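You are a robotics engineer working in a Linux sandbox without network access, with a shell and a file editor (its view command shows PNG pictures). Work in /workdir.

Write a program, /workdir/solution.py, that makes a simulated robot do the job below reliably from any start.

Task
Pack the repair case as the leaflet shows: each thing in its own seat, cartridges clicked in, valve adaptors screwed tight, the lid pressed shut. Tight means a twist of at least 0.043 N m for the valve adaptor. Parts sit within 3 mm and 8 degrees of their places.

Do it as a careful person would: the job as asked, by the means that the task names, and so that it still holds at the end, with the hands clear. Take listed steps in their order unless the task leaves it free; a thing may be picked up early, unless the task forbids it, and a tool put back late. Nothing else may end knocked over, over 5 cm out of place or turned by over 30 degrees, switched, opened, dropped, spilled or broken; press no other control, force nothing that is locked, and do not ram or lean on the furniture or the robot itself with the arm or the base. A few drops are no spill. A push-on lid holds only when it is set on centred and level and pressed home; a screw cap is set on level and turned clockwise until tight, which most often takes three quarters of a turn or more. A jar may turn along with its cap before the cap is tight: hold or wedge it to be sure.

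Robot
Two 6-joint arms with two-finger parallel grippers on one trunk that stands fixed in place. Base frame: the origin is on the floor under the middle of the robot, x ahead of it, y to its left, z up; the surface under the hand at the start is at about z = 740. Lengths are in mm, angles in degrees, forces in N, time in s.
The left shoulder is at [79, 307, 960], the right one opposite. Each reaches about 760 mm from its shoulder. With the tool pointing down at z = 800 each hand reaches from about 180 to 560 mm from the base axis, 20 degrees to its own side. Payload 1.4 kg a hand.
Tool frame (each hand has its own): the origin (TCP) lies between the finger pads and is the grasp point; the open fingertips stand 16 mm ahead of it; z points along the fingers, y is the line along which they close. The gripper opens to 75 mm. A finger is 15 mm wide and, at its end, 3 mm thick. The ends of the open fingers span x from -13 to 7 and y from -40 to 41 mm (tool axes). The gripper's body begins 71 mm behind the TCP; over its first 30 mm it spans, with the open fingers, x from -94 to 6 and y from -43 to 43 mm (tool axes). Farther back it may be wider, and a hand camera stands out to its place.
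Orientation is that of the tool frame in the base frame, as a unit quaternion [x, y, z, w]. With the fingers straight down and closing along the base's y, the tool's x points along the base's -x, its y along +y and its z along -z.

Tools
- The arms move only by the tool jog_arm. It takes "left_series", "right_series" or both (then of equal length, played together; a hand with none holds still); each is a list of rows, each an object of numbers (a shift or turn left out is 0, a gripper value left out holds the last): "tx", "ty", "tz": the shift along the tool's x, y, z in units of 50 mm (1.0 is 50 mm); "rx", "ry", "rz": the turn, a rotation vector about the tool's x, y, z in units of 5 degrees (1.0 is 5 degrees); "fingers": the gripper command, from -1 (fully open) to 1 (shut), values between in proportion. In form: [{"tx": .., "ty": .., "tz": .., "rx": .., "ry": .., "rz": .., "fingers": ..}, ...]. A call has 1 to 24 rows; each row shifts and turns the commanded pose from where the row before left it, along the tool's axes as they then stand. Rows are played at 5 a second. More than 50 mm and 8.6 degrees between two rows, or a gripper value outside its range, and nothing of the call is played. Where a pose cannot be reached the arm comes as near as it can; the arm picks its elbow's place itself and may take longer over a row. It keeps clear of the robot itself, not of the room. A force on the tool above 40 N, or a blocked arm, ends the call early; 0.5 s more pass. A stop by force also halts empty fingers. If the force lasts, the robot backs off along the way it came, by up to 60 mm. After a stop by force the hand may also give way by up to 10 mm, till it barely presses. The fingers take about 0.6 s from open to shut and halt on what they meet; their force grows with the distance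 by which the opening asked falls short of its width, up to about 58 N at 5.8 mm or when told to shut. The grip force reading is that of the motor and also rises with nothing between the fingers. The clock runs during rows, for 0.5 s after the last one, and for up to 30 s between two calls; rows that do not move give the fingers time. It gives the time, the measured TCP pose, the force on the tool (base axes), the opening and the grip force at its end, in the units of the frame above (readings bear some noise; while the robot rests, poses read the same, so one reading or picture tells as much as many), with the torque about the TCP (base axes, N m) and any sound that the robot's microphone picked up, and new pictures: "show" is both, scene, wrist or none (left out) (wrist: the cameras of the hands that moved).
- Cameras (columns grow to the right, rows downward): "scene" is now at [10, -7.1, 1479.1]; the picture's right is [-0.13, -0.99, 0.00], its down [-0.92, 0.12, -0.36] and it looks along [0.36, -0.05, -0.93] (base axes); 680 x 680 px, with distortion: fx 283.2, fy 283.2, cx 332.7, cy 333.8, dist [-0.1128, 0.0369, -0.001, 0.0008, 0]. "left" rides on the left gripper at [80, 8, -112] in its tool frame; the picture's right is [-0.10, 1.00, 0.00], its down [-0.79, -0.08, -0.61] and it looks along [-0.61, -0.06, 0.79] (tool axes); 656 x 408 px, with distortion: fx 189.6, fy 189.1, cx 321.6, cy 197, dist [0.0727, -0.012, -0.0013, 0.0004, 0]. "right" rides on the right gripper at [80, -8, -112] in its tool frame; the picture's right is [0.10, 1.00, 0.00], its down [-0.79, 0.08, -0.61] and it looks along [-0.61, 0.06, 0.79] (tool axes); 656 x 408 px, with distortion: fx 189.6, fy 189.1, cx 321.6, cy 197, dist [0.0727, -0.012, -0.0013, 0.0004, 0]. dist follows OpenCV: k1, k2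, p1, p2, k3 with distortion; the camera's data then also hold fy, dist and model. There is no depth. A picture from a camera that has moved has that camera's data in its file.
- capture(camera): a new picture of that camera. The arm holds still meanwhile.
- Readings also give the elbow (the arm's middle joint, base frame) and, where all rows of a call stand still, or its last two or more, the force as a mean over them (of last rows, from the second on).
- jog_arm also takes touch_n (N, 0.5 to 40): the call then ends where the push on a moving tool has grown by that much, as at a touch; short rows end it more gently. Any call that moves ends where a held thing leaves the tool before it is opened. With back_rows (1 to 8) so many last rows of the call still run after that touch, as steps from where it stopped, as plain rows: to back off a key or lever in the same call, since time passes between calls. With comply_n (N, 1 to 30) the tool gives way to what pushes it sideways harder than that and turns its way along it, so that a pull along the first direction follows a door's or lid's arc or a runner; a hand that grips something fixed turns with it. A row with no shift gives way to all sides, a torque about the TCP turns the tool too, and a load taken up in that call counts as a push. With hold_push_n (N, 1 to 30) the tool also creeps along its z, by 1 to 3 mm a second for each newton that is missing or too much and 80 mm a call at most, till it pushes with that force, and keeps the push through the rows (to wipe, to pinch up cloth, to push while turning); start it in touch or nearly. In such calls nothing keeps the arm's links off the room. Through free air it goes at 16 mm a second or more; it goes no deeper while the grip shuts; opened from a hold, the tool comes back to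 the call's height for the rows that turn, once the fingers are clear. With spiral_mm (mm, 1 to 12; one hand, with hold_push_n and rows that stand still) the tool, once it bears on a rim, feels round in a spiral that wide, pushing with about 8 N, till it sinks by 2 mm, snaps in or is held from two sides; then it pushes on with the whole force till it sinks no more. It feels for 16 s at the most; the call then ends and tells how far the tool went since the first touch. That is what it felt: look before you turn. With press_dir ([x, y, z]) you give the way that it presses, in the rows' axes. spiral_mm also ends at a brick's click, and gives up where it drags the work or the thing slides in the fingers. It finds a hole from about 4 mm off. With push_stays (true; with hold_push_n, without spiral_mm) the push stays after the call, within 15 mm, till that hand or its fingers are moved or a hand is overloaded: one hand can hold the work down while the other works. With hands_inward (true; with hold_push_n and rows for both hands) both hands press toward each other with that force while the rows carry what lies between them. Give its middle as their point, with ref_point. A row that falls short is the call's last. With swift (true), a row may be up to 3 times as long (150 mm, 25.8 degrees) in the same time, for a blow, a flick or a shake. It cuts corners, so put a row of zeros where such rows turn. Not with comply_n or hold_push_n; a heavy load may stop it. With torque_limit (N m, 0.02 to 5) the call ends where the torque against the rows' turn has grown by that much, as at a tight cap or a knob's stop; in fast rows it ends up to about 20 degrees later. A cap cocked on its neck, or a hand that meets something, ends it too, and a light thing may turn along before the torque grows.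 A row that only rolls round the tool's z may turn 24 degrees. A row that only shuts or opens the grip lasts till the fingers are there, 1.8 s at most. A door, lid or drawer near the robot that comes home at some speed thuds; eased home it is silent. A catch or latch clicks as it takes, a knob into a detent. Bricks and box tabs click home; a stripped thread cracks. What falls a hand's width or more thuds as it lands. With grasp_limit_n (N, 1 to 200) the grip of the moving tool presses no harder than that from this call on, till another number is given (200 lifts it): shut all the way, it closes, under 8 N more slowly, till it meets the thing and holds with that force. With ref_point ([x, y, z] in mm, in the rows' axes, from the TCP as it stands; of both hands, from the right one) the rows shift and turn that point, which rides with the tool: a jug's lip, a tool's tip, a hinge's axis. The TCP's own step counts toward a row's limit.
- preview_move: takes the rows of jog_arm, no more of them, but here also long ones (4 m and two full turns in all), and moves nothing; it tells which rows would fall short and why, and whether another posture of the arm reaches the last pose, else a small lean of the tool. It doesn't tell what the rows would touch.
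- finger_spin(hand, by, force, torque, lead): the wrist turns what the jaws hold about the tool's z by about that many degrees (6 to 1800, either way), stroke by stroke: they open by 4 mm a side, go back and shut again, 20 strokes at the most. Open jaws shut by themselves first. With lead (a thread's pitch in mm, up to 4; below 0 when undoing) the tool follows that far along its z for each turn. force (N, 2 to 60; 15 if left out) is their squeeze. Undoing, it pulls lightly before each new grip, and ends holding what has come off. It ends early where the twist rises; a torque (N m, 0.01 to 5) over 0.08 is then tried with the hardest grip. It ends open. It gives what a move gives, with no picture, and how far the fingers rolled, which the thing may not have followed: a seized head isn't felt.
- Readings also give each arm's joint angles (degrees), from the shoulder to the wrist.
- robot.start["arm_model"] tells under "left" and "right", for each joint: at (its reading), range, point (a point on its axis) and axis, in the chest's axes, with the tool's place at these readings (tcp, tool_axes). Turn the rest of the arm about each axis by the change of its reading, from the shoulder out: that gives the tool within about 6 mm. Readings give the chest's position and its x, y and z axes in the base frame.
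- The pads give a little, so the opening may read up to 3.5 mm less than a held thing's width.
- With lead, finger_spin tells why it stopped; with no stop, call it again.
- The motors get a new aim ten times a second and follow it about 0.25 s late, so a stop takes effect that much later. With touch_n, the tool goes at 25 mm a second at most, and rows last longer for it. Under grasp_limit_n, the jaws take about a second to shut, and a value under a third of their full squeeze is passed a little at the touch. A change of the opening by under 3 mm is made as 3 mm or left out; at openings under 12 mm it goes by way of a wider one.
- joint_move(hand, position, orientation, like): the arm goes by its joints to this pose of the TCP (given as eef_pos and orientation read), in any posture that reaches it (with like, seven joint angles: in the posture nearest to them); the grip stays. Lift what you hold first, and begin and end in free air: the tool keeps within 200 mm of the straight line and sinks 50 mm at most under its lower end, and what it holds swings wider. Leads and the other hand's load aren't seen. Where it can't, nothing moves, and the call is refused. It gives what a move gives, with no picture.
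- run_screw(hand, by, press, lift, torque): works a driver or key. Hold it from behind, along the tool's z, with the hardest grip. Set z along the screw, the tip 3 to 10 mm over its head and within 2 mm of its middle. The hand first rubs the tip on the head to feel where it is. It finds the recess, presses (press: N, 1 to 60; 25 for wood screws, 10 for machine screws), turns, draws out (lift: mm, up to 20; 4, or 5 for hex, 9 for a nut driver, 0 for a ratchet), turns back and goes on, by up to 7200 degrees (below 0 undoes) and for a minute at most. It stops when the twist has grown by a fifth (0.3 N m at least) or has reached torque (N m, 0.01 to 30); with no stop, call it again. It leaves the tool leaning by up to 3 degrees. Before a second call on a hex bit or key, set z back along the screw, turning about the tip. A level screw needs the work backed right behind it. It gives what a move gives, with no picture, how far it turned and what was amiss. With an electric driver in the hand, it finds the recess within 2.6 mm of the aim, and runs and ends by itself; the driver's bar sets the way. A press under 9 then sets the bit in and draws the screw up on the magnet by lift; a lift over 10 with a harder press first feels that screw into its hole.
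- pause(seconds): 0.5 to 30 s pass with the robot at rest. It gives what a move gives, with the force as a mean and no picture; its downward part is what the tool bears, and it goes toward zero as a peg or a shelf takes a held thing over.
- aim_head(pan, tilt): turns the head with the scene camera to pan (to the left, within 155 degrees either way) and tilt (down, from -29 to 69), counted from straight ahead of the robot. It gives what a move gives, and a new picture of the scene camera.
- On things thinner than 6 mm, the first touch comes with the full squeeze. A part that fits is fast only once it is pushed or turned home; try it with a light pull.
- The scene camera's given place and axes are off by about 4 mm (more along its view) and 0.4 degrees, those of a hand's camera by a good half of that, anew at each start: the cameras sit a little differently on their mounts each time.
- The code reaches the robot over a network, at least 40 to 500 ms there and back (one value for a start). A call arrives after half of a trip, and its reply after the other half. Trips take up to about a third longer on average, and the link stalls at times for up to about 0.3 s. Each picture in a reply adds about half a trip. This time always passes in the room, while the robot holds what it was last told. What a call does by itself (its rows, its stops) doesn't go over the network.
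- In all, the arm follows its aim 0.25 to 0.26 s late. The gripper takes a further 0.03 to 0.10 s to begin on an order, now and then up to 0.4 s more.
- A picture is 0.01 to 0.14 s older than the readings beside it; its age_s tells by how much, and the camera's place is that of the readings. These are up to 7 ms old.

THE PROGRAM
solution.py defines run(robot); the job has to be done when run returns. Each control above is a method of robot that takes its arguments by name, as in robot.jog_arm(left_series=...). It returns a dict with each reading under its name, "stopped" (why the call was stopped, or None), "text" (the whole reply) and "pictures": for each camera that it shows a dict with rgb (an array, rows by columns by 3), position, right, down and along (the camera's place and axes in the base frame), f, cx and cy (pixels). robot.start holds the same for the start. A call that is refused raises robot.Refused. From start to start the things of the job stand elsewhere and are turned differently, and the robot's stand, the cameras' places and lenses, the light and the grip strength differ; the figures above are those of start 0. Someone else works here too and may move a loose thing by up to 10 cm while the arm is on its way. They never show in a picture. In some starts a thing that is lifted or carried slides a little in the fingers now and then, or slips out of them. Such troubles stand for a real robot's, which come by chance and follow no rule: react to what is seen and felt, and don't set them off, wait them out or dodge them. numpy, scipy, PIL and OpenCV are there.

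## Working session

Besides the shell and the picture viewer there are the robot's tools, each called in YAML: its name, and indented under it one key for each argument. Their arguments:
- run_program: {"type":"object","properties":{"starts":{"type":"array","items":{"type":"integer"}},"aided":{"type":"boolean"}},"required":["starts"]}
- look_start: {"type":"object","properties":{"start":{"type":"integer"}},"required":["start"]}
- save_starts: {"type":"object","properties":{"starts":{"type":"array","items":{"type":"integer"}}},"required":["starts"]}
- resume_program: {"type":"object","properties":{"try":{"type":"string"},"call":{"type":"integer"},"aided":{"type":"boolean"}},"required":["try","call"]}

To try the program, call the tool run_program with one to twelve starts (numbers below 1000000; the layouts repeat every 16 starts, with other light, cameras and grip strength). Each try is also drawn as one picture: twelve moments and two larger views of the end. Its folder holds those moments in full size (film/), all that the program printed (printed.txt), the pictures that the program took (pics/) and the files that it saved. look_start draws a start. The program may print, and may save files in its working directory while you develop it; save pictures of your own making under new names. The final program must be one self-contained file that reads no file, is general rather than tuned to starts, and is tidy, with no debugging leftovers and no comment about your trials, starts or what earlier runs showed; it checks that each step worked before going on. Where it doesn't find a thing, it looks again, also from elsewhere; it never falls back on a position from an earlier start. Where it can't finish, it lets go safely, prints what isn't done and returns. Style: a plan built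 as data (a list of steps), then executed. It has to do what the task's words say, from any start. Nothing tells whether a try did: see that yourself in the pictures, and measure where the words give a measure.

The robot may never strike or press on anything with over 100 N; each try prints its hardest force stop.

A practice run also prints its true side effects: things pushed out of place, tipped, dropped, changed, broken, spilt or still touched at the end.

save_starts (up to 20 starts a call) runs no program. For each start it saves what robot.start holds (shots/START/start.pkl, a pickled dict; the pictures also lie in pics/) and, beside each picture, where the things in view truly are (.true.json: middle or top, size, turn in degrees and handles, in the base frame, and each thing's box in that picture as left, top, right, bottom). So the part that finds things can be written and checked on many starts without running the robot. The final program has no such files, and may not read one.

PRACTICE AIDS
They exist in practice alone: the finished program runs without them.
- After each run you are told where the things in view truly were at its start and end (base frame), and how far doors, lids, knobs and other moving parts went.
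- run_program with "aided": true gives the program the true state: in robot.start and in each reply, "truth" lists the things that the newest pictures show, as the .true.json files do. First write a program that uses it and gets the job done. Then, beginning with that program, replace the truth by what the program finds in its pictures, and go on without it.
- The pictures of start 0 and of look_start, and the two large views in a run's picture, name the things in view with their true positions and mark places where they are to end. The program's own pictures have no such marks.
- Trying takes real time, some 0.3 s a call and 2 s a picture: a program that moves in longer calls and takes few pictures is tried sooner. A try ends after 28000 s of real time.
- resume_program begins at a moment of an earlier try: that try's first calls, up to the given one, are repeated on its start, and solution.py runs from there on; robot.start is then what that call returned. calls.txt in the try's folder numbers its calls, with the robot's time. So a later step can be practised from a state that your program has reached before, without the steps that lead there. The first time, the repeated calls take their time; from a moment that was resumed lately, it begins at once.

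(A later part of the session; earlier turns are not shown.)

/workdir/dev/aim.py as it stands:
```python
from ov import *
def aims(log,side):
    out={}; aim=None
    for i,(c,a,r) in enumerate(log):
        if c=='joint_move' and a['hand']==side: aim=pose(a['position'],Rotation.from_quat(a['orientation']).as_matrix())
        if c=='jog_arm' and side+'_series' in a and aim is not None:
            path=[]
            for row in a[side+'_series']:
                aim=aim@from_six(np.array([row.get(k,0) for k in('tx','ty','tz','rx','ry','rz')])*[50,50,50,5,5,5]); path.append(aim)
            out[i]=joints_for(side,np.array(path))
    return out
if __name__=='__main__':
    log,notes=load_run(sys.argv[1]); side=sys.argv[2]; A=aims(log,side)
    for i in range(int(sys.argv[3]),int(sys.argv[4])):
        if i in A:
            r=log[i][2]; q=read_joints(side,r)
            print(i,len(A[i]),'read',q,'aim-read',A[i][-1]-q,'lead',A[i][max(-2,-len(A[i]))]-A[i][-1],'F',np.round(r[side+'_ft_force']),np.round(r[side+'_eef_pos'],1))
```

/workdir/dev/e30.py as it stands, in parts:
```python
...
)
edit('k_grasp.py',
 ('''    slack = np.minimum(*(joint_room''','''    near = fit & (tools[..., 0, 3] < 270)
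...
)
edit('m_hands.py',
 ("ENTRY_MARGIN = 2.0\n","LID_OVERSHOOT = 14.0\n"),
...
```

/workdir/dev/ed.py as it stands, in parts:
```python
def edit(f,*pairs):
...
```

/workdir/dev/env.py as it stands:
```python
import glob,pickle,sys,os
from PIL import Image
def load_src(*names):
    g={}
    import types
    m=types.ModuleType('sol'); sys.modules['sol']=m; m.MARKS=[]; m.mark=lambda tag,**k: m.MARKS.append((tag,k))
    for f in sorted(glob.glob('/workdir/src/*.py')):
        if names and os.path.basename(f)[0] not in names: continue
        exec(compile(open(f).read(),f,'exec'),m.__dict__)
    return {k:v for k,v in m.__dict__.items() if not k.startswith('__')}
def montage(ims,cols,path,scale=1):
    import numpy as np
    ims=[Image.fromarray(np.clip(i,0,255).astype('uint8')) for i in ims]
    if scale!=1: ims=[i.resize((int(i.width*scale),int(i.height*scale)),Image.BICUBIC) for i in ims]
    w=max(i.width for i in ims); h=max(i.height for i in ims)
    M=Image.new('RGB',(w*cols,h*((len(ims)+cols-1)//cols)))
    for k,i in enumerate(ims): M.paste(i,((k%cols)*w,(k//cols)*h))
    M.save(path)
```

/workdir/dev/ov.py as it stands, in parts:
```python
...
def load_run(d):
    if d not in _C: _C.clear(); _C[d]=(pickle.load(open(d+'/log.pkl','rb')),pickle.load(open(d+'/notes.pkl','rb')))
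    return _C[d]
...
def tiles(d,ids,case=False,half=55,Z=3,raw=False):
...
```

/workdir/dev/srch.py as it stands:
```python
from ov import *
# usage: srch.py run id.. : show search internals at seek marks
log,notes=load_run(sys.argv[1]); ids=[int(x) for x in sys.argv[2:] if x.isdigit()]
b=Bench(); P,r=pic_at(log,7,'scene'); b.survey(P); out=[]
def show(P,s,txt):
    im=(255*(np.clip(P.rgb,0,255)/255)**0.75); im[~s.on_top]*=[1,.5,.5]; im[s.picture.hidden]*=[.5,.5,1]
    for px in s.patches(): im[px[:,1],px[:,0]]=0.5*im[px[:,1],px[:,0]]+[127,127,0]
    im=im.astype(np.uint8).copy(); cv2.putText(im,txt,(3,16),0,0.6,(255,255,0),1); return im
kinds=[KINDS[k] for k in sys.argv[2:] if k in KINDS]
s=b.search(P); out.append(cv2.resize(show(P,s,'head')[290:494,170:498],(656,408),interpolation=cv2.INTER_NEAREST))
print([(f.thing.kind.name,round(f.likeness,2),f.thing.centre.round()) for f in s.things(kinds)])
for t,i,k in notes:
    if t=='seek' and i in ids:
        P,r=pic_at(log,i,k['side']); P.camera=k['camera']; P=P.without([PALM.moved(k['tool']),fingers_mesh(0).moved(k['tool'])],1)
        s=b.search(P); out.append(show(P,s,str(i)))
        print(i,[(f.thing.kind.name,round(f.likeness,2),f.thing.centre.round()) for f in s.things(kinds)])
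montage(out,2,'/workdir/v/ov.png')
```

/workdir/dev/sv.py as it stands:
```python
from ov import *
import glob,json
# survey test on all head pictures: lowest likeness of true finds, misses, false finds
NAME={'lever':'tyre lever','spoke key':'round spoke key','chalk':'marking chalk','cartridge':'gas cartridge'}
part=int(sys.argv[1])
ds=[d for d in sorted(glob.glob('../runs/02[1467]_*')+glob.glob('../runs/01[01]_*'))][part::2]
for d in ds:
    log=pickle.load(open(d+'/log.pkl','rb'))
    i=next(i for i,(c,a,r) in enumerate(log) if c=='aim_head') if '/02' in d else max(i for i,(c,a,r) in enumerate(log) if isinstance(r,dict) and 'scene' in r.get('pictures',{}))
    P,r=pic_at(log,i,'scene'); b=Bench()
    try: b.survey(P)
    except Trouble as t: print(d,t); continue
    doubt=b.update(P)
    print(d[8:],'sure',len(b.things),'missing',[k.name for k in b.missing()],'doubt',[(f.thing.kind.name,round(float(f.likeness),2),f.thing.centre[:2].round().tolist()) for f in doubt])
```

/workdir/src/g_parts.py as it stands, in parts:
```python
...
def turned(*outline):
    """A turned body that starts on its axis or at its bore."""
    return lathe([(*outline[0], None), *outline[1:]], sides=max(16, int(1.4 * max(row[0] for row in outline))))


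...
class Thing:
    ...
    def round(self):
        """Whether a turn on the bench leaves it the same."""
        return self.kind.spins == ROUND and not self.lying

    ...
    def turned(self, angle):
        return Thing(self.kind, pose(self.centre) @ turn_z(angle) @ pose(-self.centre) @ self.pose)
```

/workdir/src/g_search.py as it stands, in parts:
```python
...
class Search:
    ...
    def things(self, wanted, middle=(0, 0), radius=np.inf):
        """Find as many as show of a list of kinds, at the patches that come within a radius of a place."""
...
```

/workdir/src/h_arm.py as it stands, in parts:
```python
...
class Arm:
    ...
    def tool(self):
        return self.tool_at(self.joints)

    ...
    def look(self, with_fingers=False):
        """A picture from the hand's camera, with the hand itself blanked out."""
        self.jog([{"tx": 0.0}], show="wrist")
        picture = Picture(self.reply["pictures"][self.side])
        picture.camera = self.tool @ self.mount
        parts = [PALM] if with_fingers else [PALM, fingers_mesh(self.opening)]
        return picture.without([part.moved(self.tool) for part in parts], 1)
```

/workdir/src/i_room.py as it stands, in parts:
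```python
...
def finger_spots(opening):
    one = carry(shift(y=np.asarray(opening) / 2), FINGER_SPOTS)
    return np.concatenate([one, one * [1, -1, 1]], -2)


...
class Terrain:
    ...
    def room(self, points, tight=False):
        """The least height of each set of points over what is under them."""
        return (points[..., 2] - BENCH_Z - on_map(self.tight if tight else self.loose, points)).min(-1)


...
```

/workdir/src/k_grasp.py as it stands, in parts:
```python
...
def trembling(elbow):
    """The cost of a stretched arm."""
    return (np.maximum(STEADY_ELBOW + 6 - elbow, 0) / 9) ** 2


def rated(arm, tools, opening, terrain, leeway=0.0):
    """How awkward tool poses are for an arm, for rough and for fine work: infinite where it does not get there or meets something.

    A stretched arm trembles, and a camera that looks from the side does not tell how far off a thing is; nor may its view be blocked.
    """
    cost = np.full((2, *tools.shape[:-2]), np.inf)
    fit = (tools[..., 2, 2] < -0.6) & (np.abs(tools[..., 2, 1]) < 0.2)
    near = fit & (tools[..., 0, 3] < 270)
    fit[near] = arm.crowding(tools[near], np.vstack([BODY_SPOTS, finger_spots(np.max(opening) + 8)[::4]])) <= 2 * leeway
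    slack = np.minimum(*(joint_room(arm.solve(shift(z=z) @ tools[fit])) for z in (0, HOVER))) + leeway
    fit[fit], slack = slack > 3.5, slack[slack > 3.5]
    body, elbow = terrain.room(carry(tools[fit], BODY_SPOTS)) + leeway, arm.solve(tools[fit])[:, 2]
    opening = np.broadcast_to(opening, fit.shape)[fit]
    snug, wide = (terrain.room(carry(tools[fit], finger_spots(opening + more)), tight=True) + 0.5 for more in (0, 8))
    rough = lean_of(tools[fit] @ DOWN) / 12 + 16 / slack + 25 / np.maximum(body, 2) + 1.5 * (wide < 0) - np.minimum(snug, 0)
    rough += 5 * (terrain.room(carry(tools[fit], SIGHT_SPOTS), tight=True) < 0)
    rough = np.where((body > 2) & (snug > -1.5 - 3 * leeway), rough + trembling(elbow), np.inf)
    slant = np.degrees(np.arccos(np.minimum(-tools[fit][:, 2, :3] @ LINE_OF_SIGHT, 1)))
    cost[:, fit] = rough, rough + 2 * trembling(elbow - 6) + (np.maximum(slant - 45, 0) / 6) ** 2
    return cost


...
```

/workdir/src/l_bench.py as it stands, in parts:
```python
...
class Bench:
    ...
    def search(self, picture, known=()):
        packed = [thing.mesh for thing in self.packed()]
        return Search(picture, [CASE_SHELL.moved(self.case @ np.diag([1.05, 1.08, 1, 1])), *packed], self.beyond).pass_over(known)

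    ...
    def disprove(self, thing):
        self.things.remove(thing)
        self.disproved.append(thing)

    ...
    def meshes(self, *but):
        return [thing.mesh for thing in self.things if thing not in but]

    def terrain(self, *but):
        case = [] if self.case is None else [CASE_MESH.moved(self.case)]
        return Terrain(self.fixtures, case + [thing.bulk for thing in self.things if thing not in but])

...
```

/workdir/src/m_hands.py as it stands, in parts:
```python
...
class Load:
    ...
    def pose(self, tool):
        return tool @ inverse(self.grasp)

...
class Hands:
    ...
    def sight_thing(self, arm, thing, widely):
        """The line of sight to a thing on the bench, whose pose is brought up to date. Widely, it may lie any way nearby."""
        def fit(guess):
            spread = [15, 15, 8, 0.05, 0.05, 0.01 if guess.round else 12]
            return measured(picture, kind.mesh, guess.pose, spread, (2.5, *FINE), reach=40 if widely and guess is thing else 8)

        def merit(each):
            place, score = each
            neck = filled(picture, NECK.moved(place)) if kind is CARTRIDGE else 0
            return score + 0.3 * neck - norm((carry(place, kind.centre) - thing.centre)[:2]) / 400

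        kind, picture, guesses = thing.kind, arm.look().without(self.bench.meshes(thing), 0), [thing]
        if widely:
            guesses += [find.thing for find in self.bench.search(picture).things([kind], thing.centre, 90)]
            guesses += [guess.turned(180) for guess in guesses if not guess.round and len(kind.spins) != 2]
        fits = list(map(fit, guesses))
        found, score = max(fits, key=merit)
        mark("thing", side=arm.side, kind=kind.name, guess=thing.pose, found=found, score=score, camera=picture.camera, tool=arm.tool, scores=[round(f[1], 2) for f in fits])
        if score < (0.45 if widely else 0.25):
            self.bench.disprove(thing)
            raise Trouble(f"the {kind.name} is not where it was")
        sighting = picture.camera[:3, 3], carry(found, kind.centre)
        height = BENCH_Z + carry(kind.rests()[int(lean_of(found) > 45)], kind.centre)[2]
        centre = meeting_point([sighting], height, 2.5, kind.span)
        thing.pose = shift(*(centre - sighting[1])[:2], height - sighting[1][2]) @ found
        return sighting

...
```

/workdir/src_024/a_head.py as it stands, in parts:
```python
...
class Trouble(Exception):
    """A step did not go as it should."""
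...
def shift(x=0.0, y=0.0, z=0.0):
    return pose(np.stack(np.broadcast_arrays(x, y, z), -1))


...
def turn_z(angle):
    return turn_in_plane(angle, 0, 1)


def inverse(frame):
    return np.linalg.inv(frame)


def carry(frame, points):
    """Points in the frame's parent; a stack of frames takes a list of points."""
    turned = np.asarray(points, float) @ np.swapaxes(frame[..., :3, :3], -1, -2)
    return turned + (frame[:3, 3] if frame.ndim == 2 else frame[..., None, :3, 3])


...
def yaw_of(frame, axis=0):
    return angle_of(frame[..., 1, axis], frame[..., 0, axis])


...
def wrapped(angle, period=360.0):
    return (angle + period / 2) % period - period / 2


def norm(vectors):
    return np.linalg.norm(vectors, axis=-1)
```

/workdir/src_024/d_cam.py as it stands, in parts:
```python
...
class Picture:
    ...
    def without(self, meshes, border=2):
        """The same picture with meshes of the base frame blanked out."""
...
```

```bash
cd /workdir/dev && python3 show.py ../runs/027_start17 "green" -q | fold -w 220; python3 show.py ../runs/027_start20 "cartridge 2" -q | fold -w 220;  python3 show.py ../runs/027_start19 "cartridge 1" "key" "inflator" "green" -q | fold -w 220
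```

```text
begin85 kind=lay in green lever | pull85 kind=green lever cost=24 tilt=68 way=-80 102 elbow=51 | pin93 rise=1.7 joints=10.2 80 51 -19.4 99 94 | pin95 rise=.1 joints=10.2 81 50 -19.6 100 94 | rest98 off=5.0 -.4 3.5 kind=g
reen lever score=1.0 | pulled101 share=.7 off=-2.4 -8.0 -7.3 kind=green lever score=1.0 | follow105 score=.9 change=-1.3 -2.1 -.1 .1 -.1 .1 | pull105 kind=green lever cost=22 tilt=56 way=-102 80 elbow=53 | plan105 kind=s
poke key cost=21 side=left tilt=45 | trouble109 why=the spoke key is not where it was | follow114 score=.9 change=-.0 -.0 -.1 .1 -.1 .0 | strays138 finds=[('spoke key', np.float32(0.94), [672.0, 113.0, 746.0]), ('spoke k
ey', np.float32(0.89), [673.0, 121.0, 746.0])] | strays142 finds=[('spoke key', np.float32(0.94), [672.0, 113.0, 746.0]), ('spoke key', np.float32(0.89), [673.0, 121.0, 746.0])] | pull142 kind=green lever cost=22 tilt=56
 way=-102 80 elbow=53 | plan142 kind=spoke key cost=25 side=left tilt=45 | trouble151 why=the spoke key is not where it was | follow156 score=.9 change=.7 1.1 -.1 .1 -.1 -.1 | strays179 finds=[('spoke key', np.float32(0.
94), [672.0, 113.0, 746.0]), ('spoke key', np.float32(0.88), [671.0, 121.0, 746.0])] | strays183 finds=[('spoke key', np.float32(0.94), [672.0, 113.0, 746.0]), ('spoke key', np.float32(0.88), [671.0, 121.0, 746.0])] | pu
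ll183 kind=green lever cost=22 tilt=56 way=-102 80 elbow=53 | plan183 kind=spoke key cost=28 side=left tilt=45 | pin210 rise=2.4 joints=8.3 74 52 -2.8 98 96 | pin212 rise=.4 joints=8.0 75 52 -3.5 98 96 | rest215 off=9.6 
-2.2 4.6 kind=green lever score=1.0 | pulled217 share=.3 off=1.5 -6.0 -7.7 kind=green lever score=1.0 | follow221 score=.9 change=-.1 .8 -.1 .1 -.1 -.2 | pull221 kind=green lever cost=16.7 tilt=56 way=-120 51 elbow=54 | 
pin226 rise=-.1 joints=8.0 74 54 -4.1 98 96 | pin228 rise=-.1 joints=7.9 74 55 -4.8 98 96 | rest231 off=9.1 -2.9 4.2 kind=green lever score=1.0 | pulled234 share=.7 off=.6 -5.4 -7.9 kind=green lever score=1.0 | follow238
 score=.9 change=-.0 -.1 -.1 .1 -.1 .0 | pull238 kind=green lever cost=13.5 tilt=48 way=-102 80 elbow=57 | pin243 rise=.7 joints=4.7 70 56 5.2 86 87 | pin245 rise=-.1 joints=4.7 71 56 4.9 86 87 | rest249 off=7.4 -2.3 3.7
 kind=green lever score=1.0 | pulled253 share=1.0 off=5.5 -6.1 3.9 kind=green lever score=1.0 | follow256 score=.9 change=.0 -.1 -.1 .1 -.1 .0 | plan256 kind=green lever cost=27 side=left tilt=45 | plan277 kind=green lev
er cost=7.5 side=right direct tilt=15.0 | trouble283 why=the green lever is not where it was | follow287 score=.9 change=-.0 -.0 -.1 .0 -.1 .0 | plan287 kind=green lever cost=14.2 side=right direct tilt=15.0 | trouble291
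 why=the green lever is not where it was | follow295 score=.9 change=-.1 -.0 -.1 .0 -.1 .0 | strays320 finds=[('green lever', np.float32(0.96), [529.0, -63.0, 746.0]), ('green lever', np.float32(0.97), [533.0, -65.0, 746
.0])] | strays324 finds=[('green lever', np.float32(0.96), [529.0, -63.0, 746.0]), ('green lever', np.float32(0.97), [533.0, -65.0, 746.0])] | plan324 kind=green lever cost=15.8 side=right tilt=30 | plan327 kind=green le
ver cost=15.9 side=right tilt=30 | plan329 kind=green lever cost=22 side=right direct tilt=15.0 | shoved361 depth=2.2 went=2.1 .7 -.6 past=.6 .2 corner=1.0 1.0 | sunk363 elbow=94 lean=16.4 gaps=-4.9 -4.3 off=.4 -.1 -.5 -
.2 .3 .1 | packed366 score=.5 off=-1.2 1.1 1.9 | 

begin394 kind=click in cartridge 2 | plan394 kind=cartridge cost=24 side=right tilt=7.5 | plan410 kind=cartridge cost=10.7 side=left direct tilt=15.0 | sunk452 elbow=90 lean=17.0 gaps=-11.7 -10.5 off=-.7 -.0 2.4 .6 1.4 .
2 | sunk473 elbow=91 lean=17.9 gaps=-11.8 -9.8 off=-.6 -.1 2.6 -.2 2.4 .4 | sunk493 elbow=90 lean=16.8 gaps=-11.1 -10.1 off=.3 .2 2.9 .9 1.2 .0 | trouble504 why=the cartridge does not go into its seat | follow516 score=.
8 change=-3.3 -1.7 -.0 .0 -.0 .1 | plan516 kind=cartridge cost=12.5 side=right tilt=7.5 | plan532 kind=cartridge cost=2.1 side=left direct tilt=.0 | sunk562 elbow=93 lean=1.3 gaps=-14.0 -13.2 off=.2 .4 .2 .3 -.8 .2 | 

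begin142 kind=lay in green lever | plan142 kind=green lever cost=15.2 side=left tilt=7.5 | trouble148 why=the green lever is not where it was | follow153 score=.9 change=-2.6 -2.0 .1 -.1 -.0 -.5 | strays175 finds=[] | st
rays178 finds=[] | plan178 kind=green lever cost=16.4 side=left tilt=30 | plan196 kind=green lever cost=1.5 side=right direct tilt=.0 | shoved224 depth=1.0 went=2.0 1.8 -.3 past=.3 .4 corner=1.0 1.0 | sunk226 elbow=92 le
an=.7 gaps=-4.3 -3.6 off=.3 -.3 .2 -.5 .3 -.4 | packed229 score=.6 off=-.6 .8 1.5 | 
begin344 kind=click in cartridge 1 | plan344 kind=cartridge cost=1.8 side=right direct tilt=.0 | sunk368 elbow=72 lean=.9 gaps=-14.1 -13.6 off=-1.7 .5 -.3 .0 .6 .1 | sunk393 elbow=70 lean=1.6 gaps=-7.5 -6.5 off=-2.8 .8 6
.5 -.3 1.3 -.0 | sunk407 elbow=71 lean=.4 gaps=-11.2 -11.1 off=1.8 .7 2.5 .0 .1 -.0 | 
begin432 kind=lay in spoke key | plan432 kind=spoke key cost=1.7 side=left direct tilt=.0 | sunk465 elbow=74 lean=.7 gaps=-13.9 -13.7 off=.4 .0 .0 .4 -.1 .0 | packed468 score=.5 off=.7 -.3 -.7 | 
begin1620 kind=stand in inflator head | plan1620 kind=inflator head cost=1.6 side=left direct tilt=.0 | sunk1655 elbow=97 lean=1.1 gaps=.4 .7 off=-2.3 2.8 7.7 .4 1.0 .4 | sunk1686 elbow=98 lean=.8 gaps=-6.5 -6.3 off=.3 -
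.4 .7 -.2 .6 .2 | packed1689 score=.7 off=-.1 -.5 .1 | 
```

```bash
cd /workdir/dev && python3 show.py ../runs/027_start19 "cartridge 1" | fold -w 220; python3 - <<'E'
from ov import *
def seq(d,side,a,b):
    log,notes=load_run(d)
    for i in range(a,b):
        c,ar,r=log[i]; tr=[(t['centre'],t['yaw'],t.get('tilt')) for t in r.get('truth',[]) if 'cartridge' in t['name'] and t['centre'][2]>754] if isinstance(r.get('truth'),list) else ''
        print(i,len(ar.get(side+'_series',[])),np.round(r[side+'_eef_pos'],1),np.round(r[side+'_ft_force']),r[side+'_width'],r.get('heard') or '',(r['stopped'] or '')[:40],tr)
seq('../runs/027_start19','right',366,381)
seq('../runs/027_start19','right',405,413)
seq('../runs/027_start20','left',450,464)
seq('../runs/027_start20','left',560,566)
E
python3 - <<'E'
from ov import *
o=tiles('../runs/027_start17',[109,151,283,291],raw=True,half=66,Z=2.5)+tiles('../runs/027_start19',[148],raw=True,half=66,Z=2.5)
montage(o,4,'/workdir/v/ov.png')
E
```

```text
begin344 kind=click in cartridge 1 | plan344 kind=cartridge cost=1.8 side=right direct tilt=.0 | thing349 0.75 [.1 -.7 -2.9 -.0 .0 1.1] | touch352 rise=.9 elbow=118 lean=.5 finely | thing353 0.73 [.4 .7 -1.0 .0 .0 -.1] |
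 shut355 opening=21 off=-3.3 -.8 tips=3.4 | load358 0.63 [.1 .8 -.0 .0 .0 1.7] | held361 0.29 | over361 gap=11.6 change=.0 1.6 .0 .7 -2.0 -.7 lean=.3 | held363 0.29 | over363 gap=10.9 change=.0 1.6 .0 .5 1.0 .0 lean=.2 |
 held366 0.29 | over366 gap=11.3 change=.0 1.6 .0 -.1 -.4 .1 lean=.2 | held368 0.39 | sunk368 elbow=72 lean=.9 gaps=-14.1 -13.6 off=-1.7 .5 -.3 .0 .6 .1 | load382 0.67 [.7 .2 -1.2 -.0 .0 1.1] | held385 0.34 | over385 gap
=12.8 change=.0 1.9 .0 -.2 2.7 -.9 lean=.7 | held389 0.38 | over389 gap=13.4 change=.0 1.9 .0 .5 .3 .2 lean=.6 | held393 0.38 | sunk393 elbow=70 lean=1.6 gaps=-7.5 -6.5 off=-2.8 .8 6.5 -.3 1.3 -.0 | held395 0.36 | over39
5 gap=8.3 change=.0 1.2 .0 2.0 -1.2 .0 lean=.3 | held401 0.34 | over401 gap=8.3 change=.0 1.2 .0 .7 -.4 -.0 lean=.3 | held407 0.38 | sunk407 elbow=71 lean=.4 gaps=-11.2 -11.1 off=1.8 .7 2.5 .0 .1 -.0 | 
366 1 [305.4  44.9 797.8] [ 0. -1. -1.] 20.9   [([302.0, 57.0, 785.0], 90.0, 2)]
367 13 [302.3  39.8 772.1] [1. 2. 0.] 20.9   [([298.0, 51.0, 759.0], 90.0, 1)]
368 1 [302.4  39.7 772.2] [-0.  1.  1.] 20.9   [([298.0, 51.0, 759.0], 90.0, 1)]
369 6 [301.7  40.  771. ] [-0.  1. 12.] 20.9   [([298.0, 51.0, 759.0], 90.0, 1)]
370 3 [301.7  40.2 772.1] [-1. -0. -0.] 20.9   [([298.0, 51.0, 759.0], 90.0, 1)]
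371 6 [300.4  40.3 770.2] [-1. -1. 19.] 20.9   [([298.0, 51.0, 759.0], 90.0, 0)]
372 3 [302.   39.9 772.1] [2. 2. 1.] 20.9   [([298.0, 51.0, 759.0], 90.0, 0)]
373 6 [300.8  39.8 769.4] [-1. -1. 26.] 20.9   [([298.0, 51.0, 759.0], 90.0, 0)]
374 3 [301.1  40.4 772. ] [-4. -7.  0.] 20.9   [([298.0, 51.0, 759.0], 90.0, 0)]
375 6 [297.9  37.3 765.3] [-0. -1. 30.] 20.9   [([298.0, 51.0, 759.0], 90.0, 0)]
376 3 [302.   40.3 771.6] [2. 3. 4.] 20.9   [([298.0, 51.0, 759.0], 90.0, 0)]
377 6 [301.7  40.5 771.3] [ 0. -0.  4.] 20.9  stopped in row 6 (right hand): the arm w [([298.0, 51.0, 759.0], 90.0, 0)]
378 7 [305.9  47.1 789.8] [ 3.  3. -0.] 20.9   [([302.0, 59.0, 777.0], 90.0, 3)]
379 15 [303.6  42.7 824.6] [2. 2. 0.] 20.9   [([300.0, 54.0, 811.0], 90.0, 1)]
380 0 [303.9  42.3 824.4] [0. 1. 0.] 20.9   [([300.0, 55.0, 811.0], 90.0, 1)]
405 2 [305.8  44.7 795.8] [ 2.  4. -1.] 20.9   [([301.0, 57.0, 783.0], 88.0, 2)]
406 13 [303.1  42.6 776. ] [-2. -1.  2.] 20.9   [([299.0, 54.0, 763.0], 88.0, 1)]
407 1 [303.   42.7 776.1] [-1. -0.  1.] 20.9   [([299.0, 54.0, 763.0], 88.0, 1)]
408 6 [301.9  43.  775. ] [ 1.  2. 10.] 20.9   [([299.0, 54.0, 763.0], 89.0, 1)]
409 3 [302.2  43.3 775.8] [ 0. -1.  1.] 20.9   [([299.0, 54.0, 763.0], 89.0, 1)]
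410 6 [300.9  43.4 769.8] [-1. -2. 18.] 20.9 snap  [([299.0, 55.0, 759.0], 89.0, 0)]
411 3 [301.1  43.8 771.6] [-3. -4.  1.] 20.9   [([299.0, 54.0, 759.0], 89.0, 0)]
412 1 [301.1  43.9 771.7] [-3. -4.  0.] 28.8   [([299.0, 54.0, 759.0], 89.0, 0)]
450 2 [470.8 234.4 793.5] [-1. -0. -0.] 21.3   [([425.0, 237.0, 759.0], 83.0, 1), ([469.0, 232.0, 787.0], 82.0, 2)]
451 13 [464.2 233.6 766.8] [-3. -1.  2.] 21.3   [([425.0, 237.0, 759.0], 83.0, 1), ([463.0, 231.0, 761.0], 83.0, 5)]
452 1 [464.2 233.6 766.9] [-2. -0.  1.] 21.3   [([425.0, 237.0, 759.0], 83.0, 1), ([463.0, 231.0, 761.0], 83.0, 5)]
453 6 [464.1 235.  764.9] [ 1.  1. 11.] 21.3   [([425.0, 237.0, 759.0], 83.0, 1), ([463.0, 231.0, 761.0], 83.0, 5)]
454 3 [464.6 233.4 767. ] [1. 1. 1.] 21.3   [([425.0, 237.0, 759.0], 83.0, 1), ([463.0, 231.0, 761.0], 83.0, 5)]
455 6 [464.  234.8 763.8] [-1.  0. 19.] 21.3   [([425.0, 237.0, 759.0], 83.0, 1), ([463.0, 231.0, 761.0], 83.0, 5)]
456 3 [464.5 233.  766.8] [ 4. -0.  3.] 21.3   [([425.0, 237.0, 759.0], 83.0, 1), ([463.0, 231.0, 761.0], 83.0, 5)]
457 6 [463.2 236.4 762.5] [-1.  1. 25.] 21.3   [([425.0, 237.0, 759.0], 83.0, 1), ([463.0, 231.0, 761.0], 82.0, 5)]
458 3 [464.5 233.6 766.7] [1. 1. 2.] 21.3   [([425.0, 237.0, 759.0], 83.0, 1), ([463.0, 231.0, 761.0], 82.0, 5)]
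459 6 [460.1 236.1 757.5] [-3.  0. 30.] 21.3   [([425.0, 237.0, 759.0], 83.0, 1), ([463.0, 231.0, 761.0], 82.0, 4)]
460 4 [464.5 234.6 766.7] [-0. -0.  4.] 21.3   [([425.0, 237.0, 759.0], 83.0, 1), ([463.0, 231.0, 761.0], 82.0, 4)]
461 6 [459.1 238.  756. ] [ 1. -0. 33.] 21.3   [([425.0, 237.0, 759.0], 83.0, 1), ([462.0, 232.0, 761.0], 82.0, 4)]
462 5 [464.3 235.3 766.2] [-0.  0.  5.] 21.3   [([425.0, 237.0, 759.0], 83.0, 1), ([462.0, 232.0, 761.0], 82.0, 4)]
463 7 [474.1 237.2 785.5] [ 4.  0. -0.] 21.1   [([425.0, 237.0, 759.0], 83.0, 1), ([472.0, 234.0, 779.0], 82.0, 1)]
560 2 [466.6 235.9 795.5] [ 2. -1. -1.] 20.9   [([425.0, 237.0, 759.0], 83.0, 1), ([469.0, 230.0, 786.0], 82.0, 3)]
561 13 [460.1 237.5 768.1] [-2.  0.  2.] 20.9   [([425.0, 237.0, 759.0], 83.0, 1), ([462.0, 232.0, 759.0], 82.0, 1)]
562 1 [460.1 237.7 768.2] [-1.  0.  1.] 20.9   [([425.0, 237.0, 759.0], 83.0, 1), ([462.0, 232.0, 759.0], 82.0, 1)]
563 6 [459.6 235.8 766.5] [ 3. -0. 12.] 20.9 snap  [([425.0, 237.0, 759.0], 83.0, 1), ([462.0, 232.0, 759.0], 82.0, 1)]
564 3 [460.4 236.9 767.9] [ 1. -1.  2.] 20.9   [([425.0, 237.0, 759.0], 83.0, 1), ([462.0, 232.0, 759.0], 82.0, 1)]
565 1 [459.8 237.  767.6] [ 4. -0.  1.] 28.9   [([425.0, 237.0, 759.0], 83.0, 1), ([462.0, 232.0, 759.0], 82.0, 1)]
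```

View /workdir/v/ov.png

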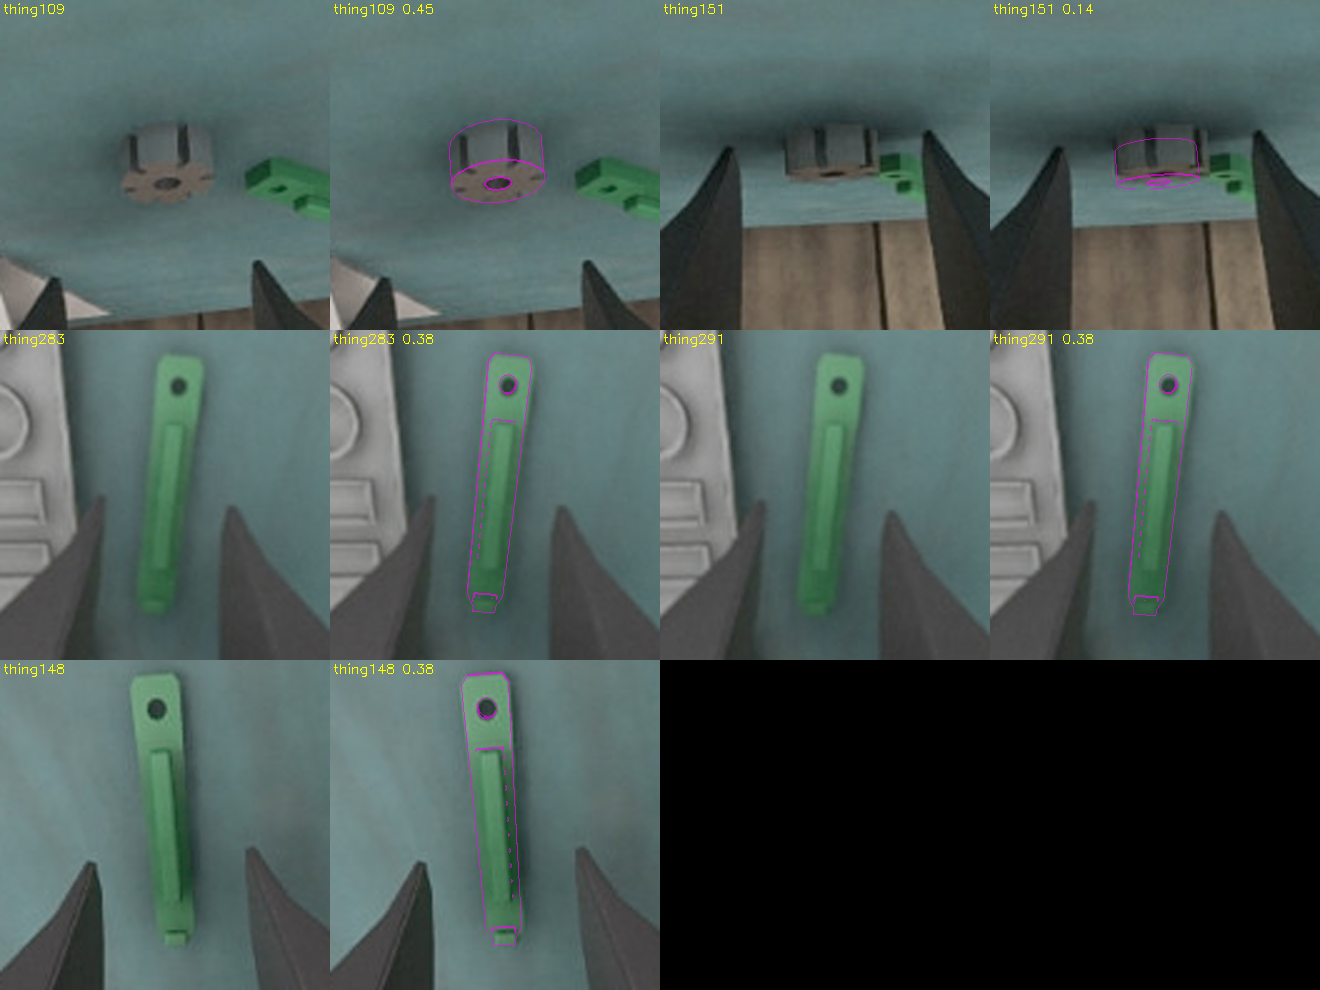

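```bash
cd /workdir/dev && cat > cs.py <<'E'
from ov import *
import glob
for d in sorted(sum((glob.glob(f'../runs/{p}_*') for p in sys.argv[1:]),[])):
    log,notes=load_run(d); step=''
    for t,i,k in notes:
        if t=='begin': step=k['kind']
        if t=='held': H=k
        if t=='sunk' and 'cartridge' in step:
            r=log[i][2]; side=H['side']
            C=next((x for x in r['truth'] if x['name']=='repair case'),None)
            if C is None: continue
            case=shift(*C['centre'][:2],740)@turn_z(C['yaw']); 
            if abs(wrapped(C['yaw']-yaw_of(H['case'])))>90: case=case@turn_z(180)
            X=min((x for x in r['truth'] if 'cartridge' in x['name']),key=lambda x:norm(np.array(x['centre'])-H['found'][:3,3]))
            p=carry(inverse(case),np.array(X['centre'])); F=[];snap=None
            for j in range(i+1,i+12):
                rr=log[j][2]
                if 'snap' in str(rr.get('heard')): snap=rr[side+'_ft_force'][2]; break
                if len(log[j][1].get(side+'_series',[]))==6: F.append(round(rr[side+'_ft_force'][2]))
                if len(log[j][1].get(side+'_series',[]))>6: break
            T=inverse(H['found'])@H['camera']; tool=inverse(H['found'])@pose(r[side+'_eef_pos'],Rotation.from_quat(r[side+'_orientation']).as_matrix())
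            print(d[8:],i,'true',p,'tilt',X['tilt'],'est',k['off'][:3],'lean %.0f'%np.degrees(np.arcsin(tool[0,2])),'camx %+.0f'%np.sign(T[0,3]),F,'SNAP %.0f'%snap if snap is not None else '--')
E
python3 cs.py 021 024 027
```

```text
021_start1 309 true [29.3 58.3 20. ] tilt 2 est [-0.3  0.5  0.2] lean -0 camx +1 [9, 18, 25, 29, 33] --
021_start1 328 true [30.2 58.2 19. ] tilt 1 est [ 0.3  0.6 -0.6] lean -1 camx +1 [11, 18, 24, 29, 33] --
021_start1 349 true [29.3 58.3 19. ] tilt 0 est [ 0.1  0.5 -0.6] lean -0 camx +1 [11, 20, 26, 28, 33] --
021_start1 370 true [28.3 58.4 19. ] tilt 0 est [-1.2  0.4 -0.8] lean -1 camx +1 [10, 19, 25, 28, 34] --
021_start1 395 true [29.3 58.3 19. ] tilt 0 est [-0.1  0.3 -0.8] lean -1 camx +1 [11, 18, 25, 29, 33] --
021_start1 414 true [29.1 57.3 19. ] tilt 0 est [-1.   0.3 -0.9] lean -0 camx +1 [11, 18, 24, 30, 33] --
021_start1 436 true [28.2 57.4 19. ] tilt 1 est [-1.9  0.3 -1.1] lean -1 camx +1 [11, 18, 24, 27, 34] --
021_start1 482 true [42.3 57.9 19. ] tilt 1 est [-0.8  0.1 -0.2] lean -0 camx +1 [] SNAP 10
021_start1 514 true [29.2 19.1 19. ] tilt 1 est [-0.3  0.5 -0.6] lean -0 camx +1 [10, 18, 24, 29, 34] --
021_start1 532 true [29.2 19.1 19. ] tilt 1 est [-0.4  0.9 -1. ] lean -0 camx +1 [11, 18, 25, 28, 33] --
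021_start1 552 true [30.1 19.  19. ] tilt 0 est [ 0.6  0.8 -0.9] lean -0 camx +1 [11, 19, 24, 29, 33] --
021_start1 571 true [31.1 18.8 19. ] tilt 1 est [ 0.4  0.7 -1.8] lean -0 camx +1 [11, 19, 25, 30, 34] --
021_start1 594 true [30.3 19.9 19. ] tilt 1 est [-0.5  0.6 -2. ] lean -0 camx +1 [10, 18, 25, 28, 33] --
021_start1 613 true [32.2 19.7 19. ] tilt 0 est [ 0.9  0.6 -2. ] lean -0 camx +1 [10, 19, 25, 29, 34] --
021_start1 634 true [29.3 20.1 19. ] tilt 0 est [-1.7  0.5 -1.9] lean -0 camx +1 [10, 19, 24, 28, 34] --
021_start1 687 true [28.2 19.2 19. ] tilt 1 est [-0.4  0.5 -0.5] lean -5 camx -1 [10, 19, 25, 30, 34] --
021_start1 709 true [29.2 19.1 19. ] tilt 0 est [ 0.1  0.5 -1.3] lean -5 camx -1 [11, 18, 26, 30, 34] --
021_start1 730 true [29.3 20.1 19. ] tilt 0 est [ 0.3  0.5 -1.3] lean -5 camx -1 [11, 19, 25, 30, 33] --
021_start1 755 true [27.2 19.3 19. ] tilt 1 est [-1.8  0.5 -1.1] lean -5 camx -1 [11, 18, 25, 29, 35] --
021_start1 777 true [29.2 19.1 19. ] tilt 1 est [-0.1  0.5 -1.3] lean -5 camx -1 [11, 18, 25, 30, 34] --
021_start1 802 true [29.  18.1 19. ] tilt 1 est [-0.4 -0.7 -1.4] lean -5 camx -1 [11, 19, 24, 30, 34] --
021_start1 829 true [25.7 18.8 19. ] tilt 2 est [-2.3  0.1 -1.2] lean -3 camx -1 [10, 18, 26, 30, 33] --
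021_start1 876 true [41.9 20.4 19. ] tilt 1 est [ 0.6  0.5 -0.5] lean 3 camx -1 [10, 18, 25, 29, 34] --
021_start11 228 true [44.1 56.4 19. ] tilt 2 est [ 1.3 -1.7 -1.3] lean -1 camx +1 [10, 18] SNAP 26
021_start11 271 true [41.1 18.2 19. ] tilt 1 est [-0.1 -1.1 -0.1] lean 12 camx +1 [12] SNAP 19
021_start13 166 true [42. 57. 19.] tilt 2 est [-0.9 -1.4 -1.5] lean -0 camx +1 [11, 19, 26, 30, 33] --
021_start5 347 true [42.1 57.3 19. ] tilt 1 est [ 1.7 -0.7  0.7] lean -16 camx +1 [11, 18] SNAP 26
021_start5 376 true [44.1 18.3 19. ] tilt 1 est [ 2.3 -1.6 -0.6] lean -10 camx +1 [11, 19] SNAP 25
024_start0 280 true [41. 19. 19.] tilt 1 est [ 0.  -0.5  0.5] lean 8 camx -1 [10] SNAP 17
024_start14 701 true [40.2 57.7 19. ] tilt 0 est [-0.7  0.9 -1.7] lean 3 camx -1 [10, 18] SNAP 24
024_start14 739 true [40.9 19.5 19. ] tilt 1 est [-0.9  0.6 -0.6] lean 3 camx +1 [10, 18] SNAP 22
024_start7 207 true [43.  57.5 19. ] tilt 0 est [ 0.7 -0.3 -0.6] lean -0 camx +1 [11, 18] SNAP 26
024_start7 303 true [42.7 19.5 19. ] tilt 31 est [-0.  -0.8 -0.8] lean -1 camx +1 [] SNAP 11
027_start17 513 true [42.7 19.9 19. ] tilt 1 est [0.3 0.4 0.2] lean 1 camx +1 [12, 19] SNAP 25
027_start18 324 true [41.3 58.3 21. ] tilt 4 est [ 0.3 -0.4  3.1] lean -8 camx +1 [11] SNAP 20
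027_start18 377 true [42.6 20.1 19. ] tilt 1 est [ 1.4 -0.9  0.3] lean -1 camx +1 [] SNAP 11
027_start19 368 true [39.  57.3 19. ] tilt 1 est [-1.7  0.5 -0.3] lean -2 camx -1 [12, 19, 26, 30, 4] --
027_start19 393 true [38.  57.3 27. ] tilt 1 est [-2.8  0.8  6.5] lean -2 camx -1 [] --
027_start19 407 true [42.  57.3 23. ] tilt 1 est [1.8 0.7 2.5] lean -2 camx -1 [10] SNAP 18
027_start20 452 true [40.8 18.9 21. ] tilt 5 est [-0.7 -0.   2.4] lean -15 camx -1 [11, 19, 25, 30, 33] --
027_start20 473 true [41.8 19.  22. ] tilt 4 est [-0.6 -0.1  2.6] lean -14 camx -1 [11, 18, 24, 31, 34] --
027_start20 493 true [41.8 19.  22. ] tilt 5 est [0.3 0.2 2.9] lean -14 camx -1 [11, 18, 25, 30, 34] --
027_start20 562 true [41.6 20.  19. ] tilt 1 est [0.2 0.4 0.2] lean 1 camx +1 [] SNAP 12
```

```bash
cd /workdir/dev && python3 - <<'E'
from ed import edit
edit('k_grasp.py',
 ("""    snug, wide = (terrain.room(carry(tools[fit], finger_spots(opening + more)), tight=True) + 0.5 for more in (0, 8))
""","""    snug, wide, backed = (terrain.room(carry(tools[fit], finger_spots(opening + more) - [back, 0, 0]), tight=True) + 0.5
                          for more, back in ((0, 0), (8, 0), (0, 3.5)))
"""),
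 ("rough, rough + 2 * trembling(elbow - 6)","rough, rough + 5 * (backed < 0) + 2 * trembling(elbow - 6)"))
edit('m_hands.py',
 ("""        kind, picture, guesses = thing.kind, arm.look().without(self.bench.meshes(thing), 0), [thing]
        if widely:
            guesses += [find.thing for find in self.bench.search(picture).things([kind], thing.centre, 90)]
            guesses += [guess.turned(180) for guess in guesses if not guess.round and len(kind.spins) != 2]
""","""        kind, picture = thing.kind, arm.look().without(self.bench.meshes(thing), 0)
        finds = self.bench.search(picture).things([kind], thing.centre, 90) if widely else []
        guesses = [thing] + [find.thing for find in finds]
        guesses += [guess.turned(180) for guess in guesses if widely and not guess.round and len(kind.spins) != 2]
"""),
 ("""        if score < (0.45 if widely else 0.25):
            self.bench.disprove(thing)
            raise Trouble(f"the {kind.name} is not where it was")
        sighting = picture.camera[:3, 3], carry(found, kind.centre)
""","""        alike = any(find.likeness > 0.8 and norm(find.thing.centre - carry(found, kind.centre)) < 15 for find in finds)
        if widely and score < (0.28 if alike else 0.45):
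            self.bench.disprove(thing)
            raise Trouble(f"the {kind.name} is not where it was")
        found = found if score > 0.25 else thing.pose
        sighting = picture.camera[:3, 3], carry(found, kind.centre)
"""))
E
cd /workdir && ./build.sh dev/yrun.py 2>&1 | grep -v "attr?" && cd dev && (timeout 500 python3 dry.py 6 7 > /tmp/a.txt 2>&1 & timeout 500 python3 dry.py 8 10 > /tmp/b.txt 2>&1; wait); cat /tmp/a.txt /tmp/b.txt | cut -c1-420;  rm -rf ../src_027; cp -r ../src ../src_028
```

```text
2633 solution.py
6 34s n=30 key:l0> cha:l0> tin:l0> pot:l0> pad:l15> DRAGl0[-31. 193.   0.] gre:l15 yel:l0 blu:l0 car:r0> car:l8 car:r0> car:l8 key:l0 tin:l0 tap:l0 pad:l0 pad:l0 ada:r30> ada:l0~15 ada:r30> ada:l0~14 cel:l30> cel:l0 cel:l38> cel:l0 hea:l0 cha:l0 pot:l0 lid:r23> lid:l0
7 17s n=22 gre:l0 yel:l0 blu:l0 car:r0/54 car:r37> car:r8 key:l0 tin:l0 tap:l0 pad:l0 pad:l8 ada:r30> ada:r0~15 ada:r0> ada:l45> ada:r0~15 cel:l0 cel:l0 hea:l0 cha:r15 pot:l8 lid:r8
8 16s n=26 tin:l0> tap:l0> key:l0> pad:r0> DRAGr0[-54. 133. -24.] gre:l30> gre:l0 yel:l0 blu:l0/60 car:r8 car:r0 key:l0 tin:l0 tap:l0 pad:r0 pad:l8 ada:r45> ada:r0~15 ada:r0> ada:r30> ada:r0~15 cel:l0/61 cel:l0 hea:l0 cha:l0 pot:l0 lid:r15
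10 21s n=26 hea:r0> ada:r30> DRAGl0[ -9.  -0. -12.] gre:l8> gre:l0 yel:l0 blu:l0/60 car:r8 car:r8> car:r8 key:l0 tin:l0 tap:l8 pad:l0 pad:l23> pad:l0/56 ada:r0~15 ada:r23> ada:r0~15 cel:l0> cel:r0 cel:l38> cel:r0 hea:r0 cha:l0/58 pot:l0 lid:r0
```

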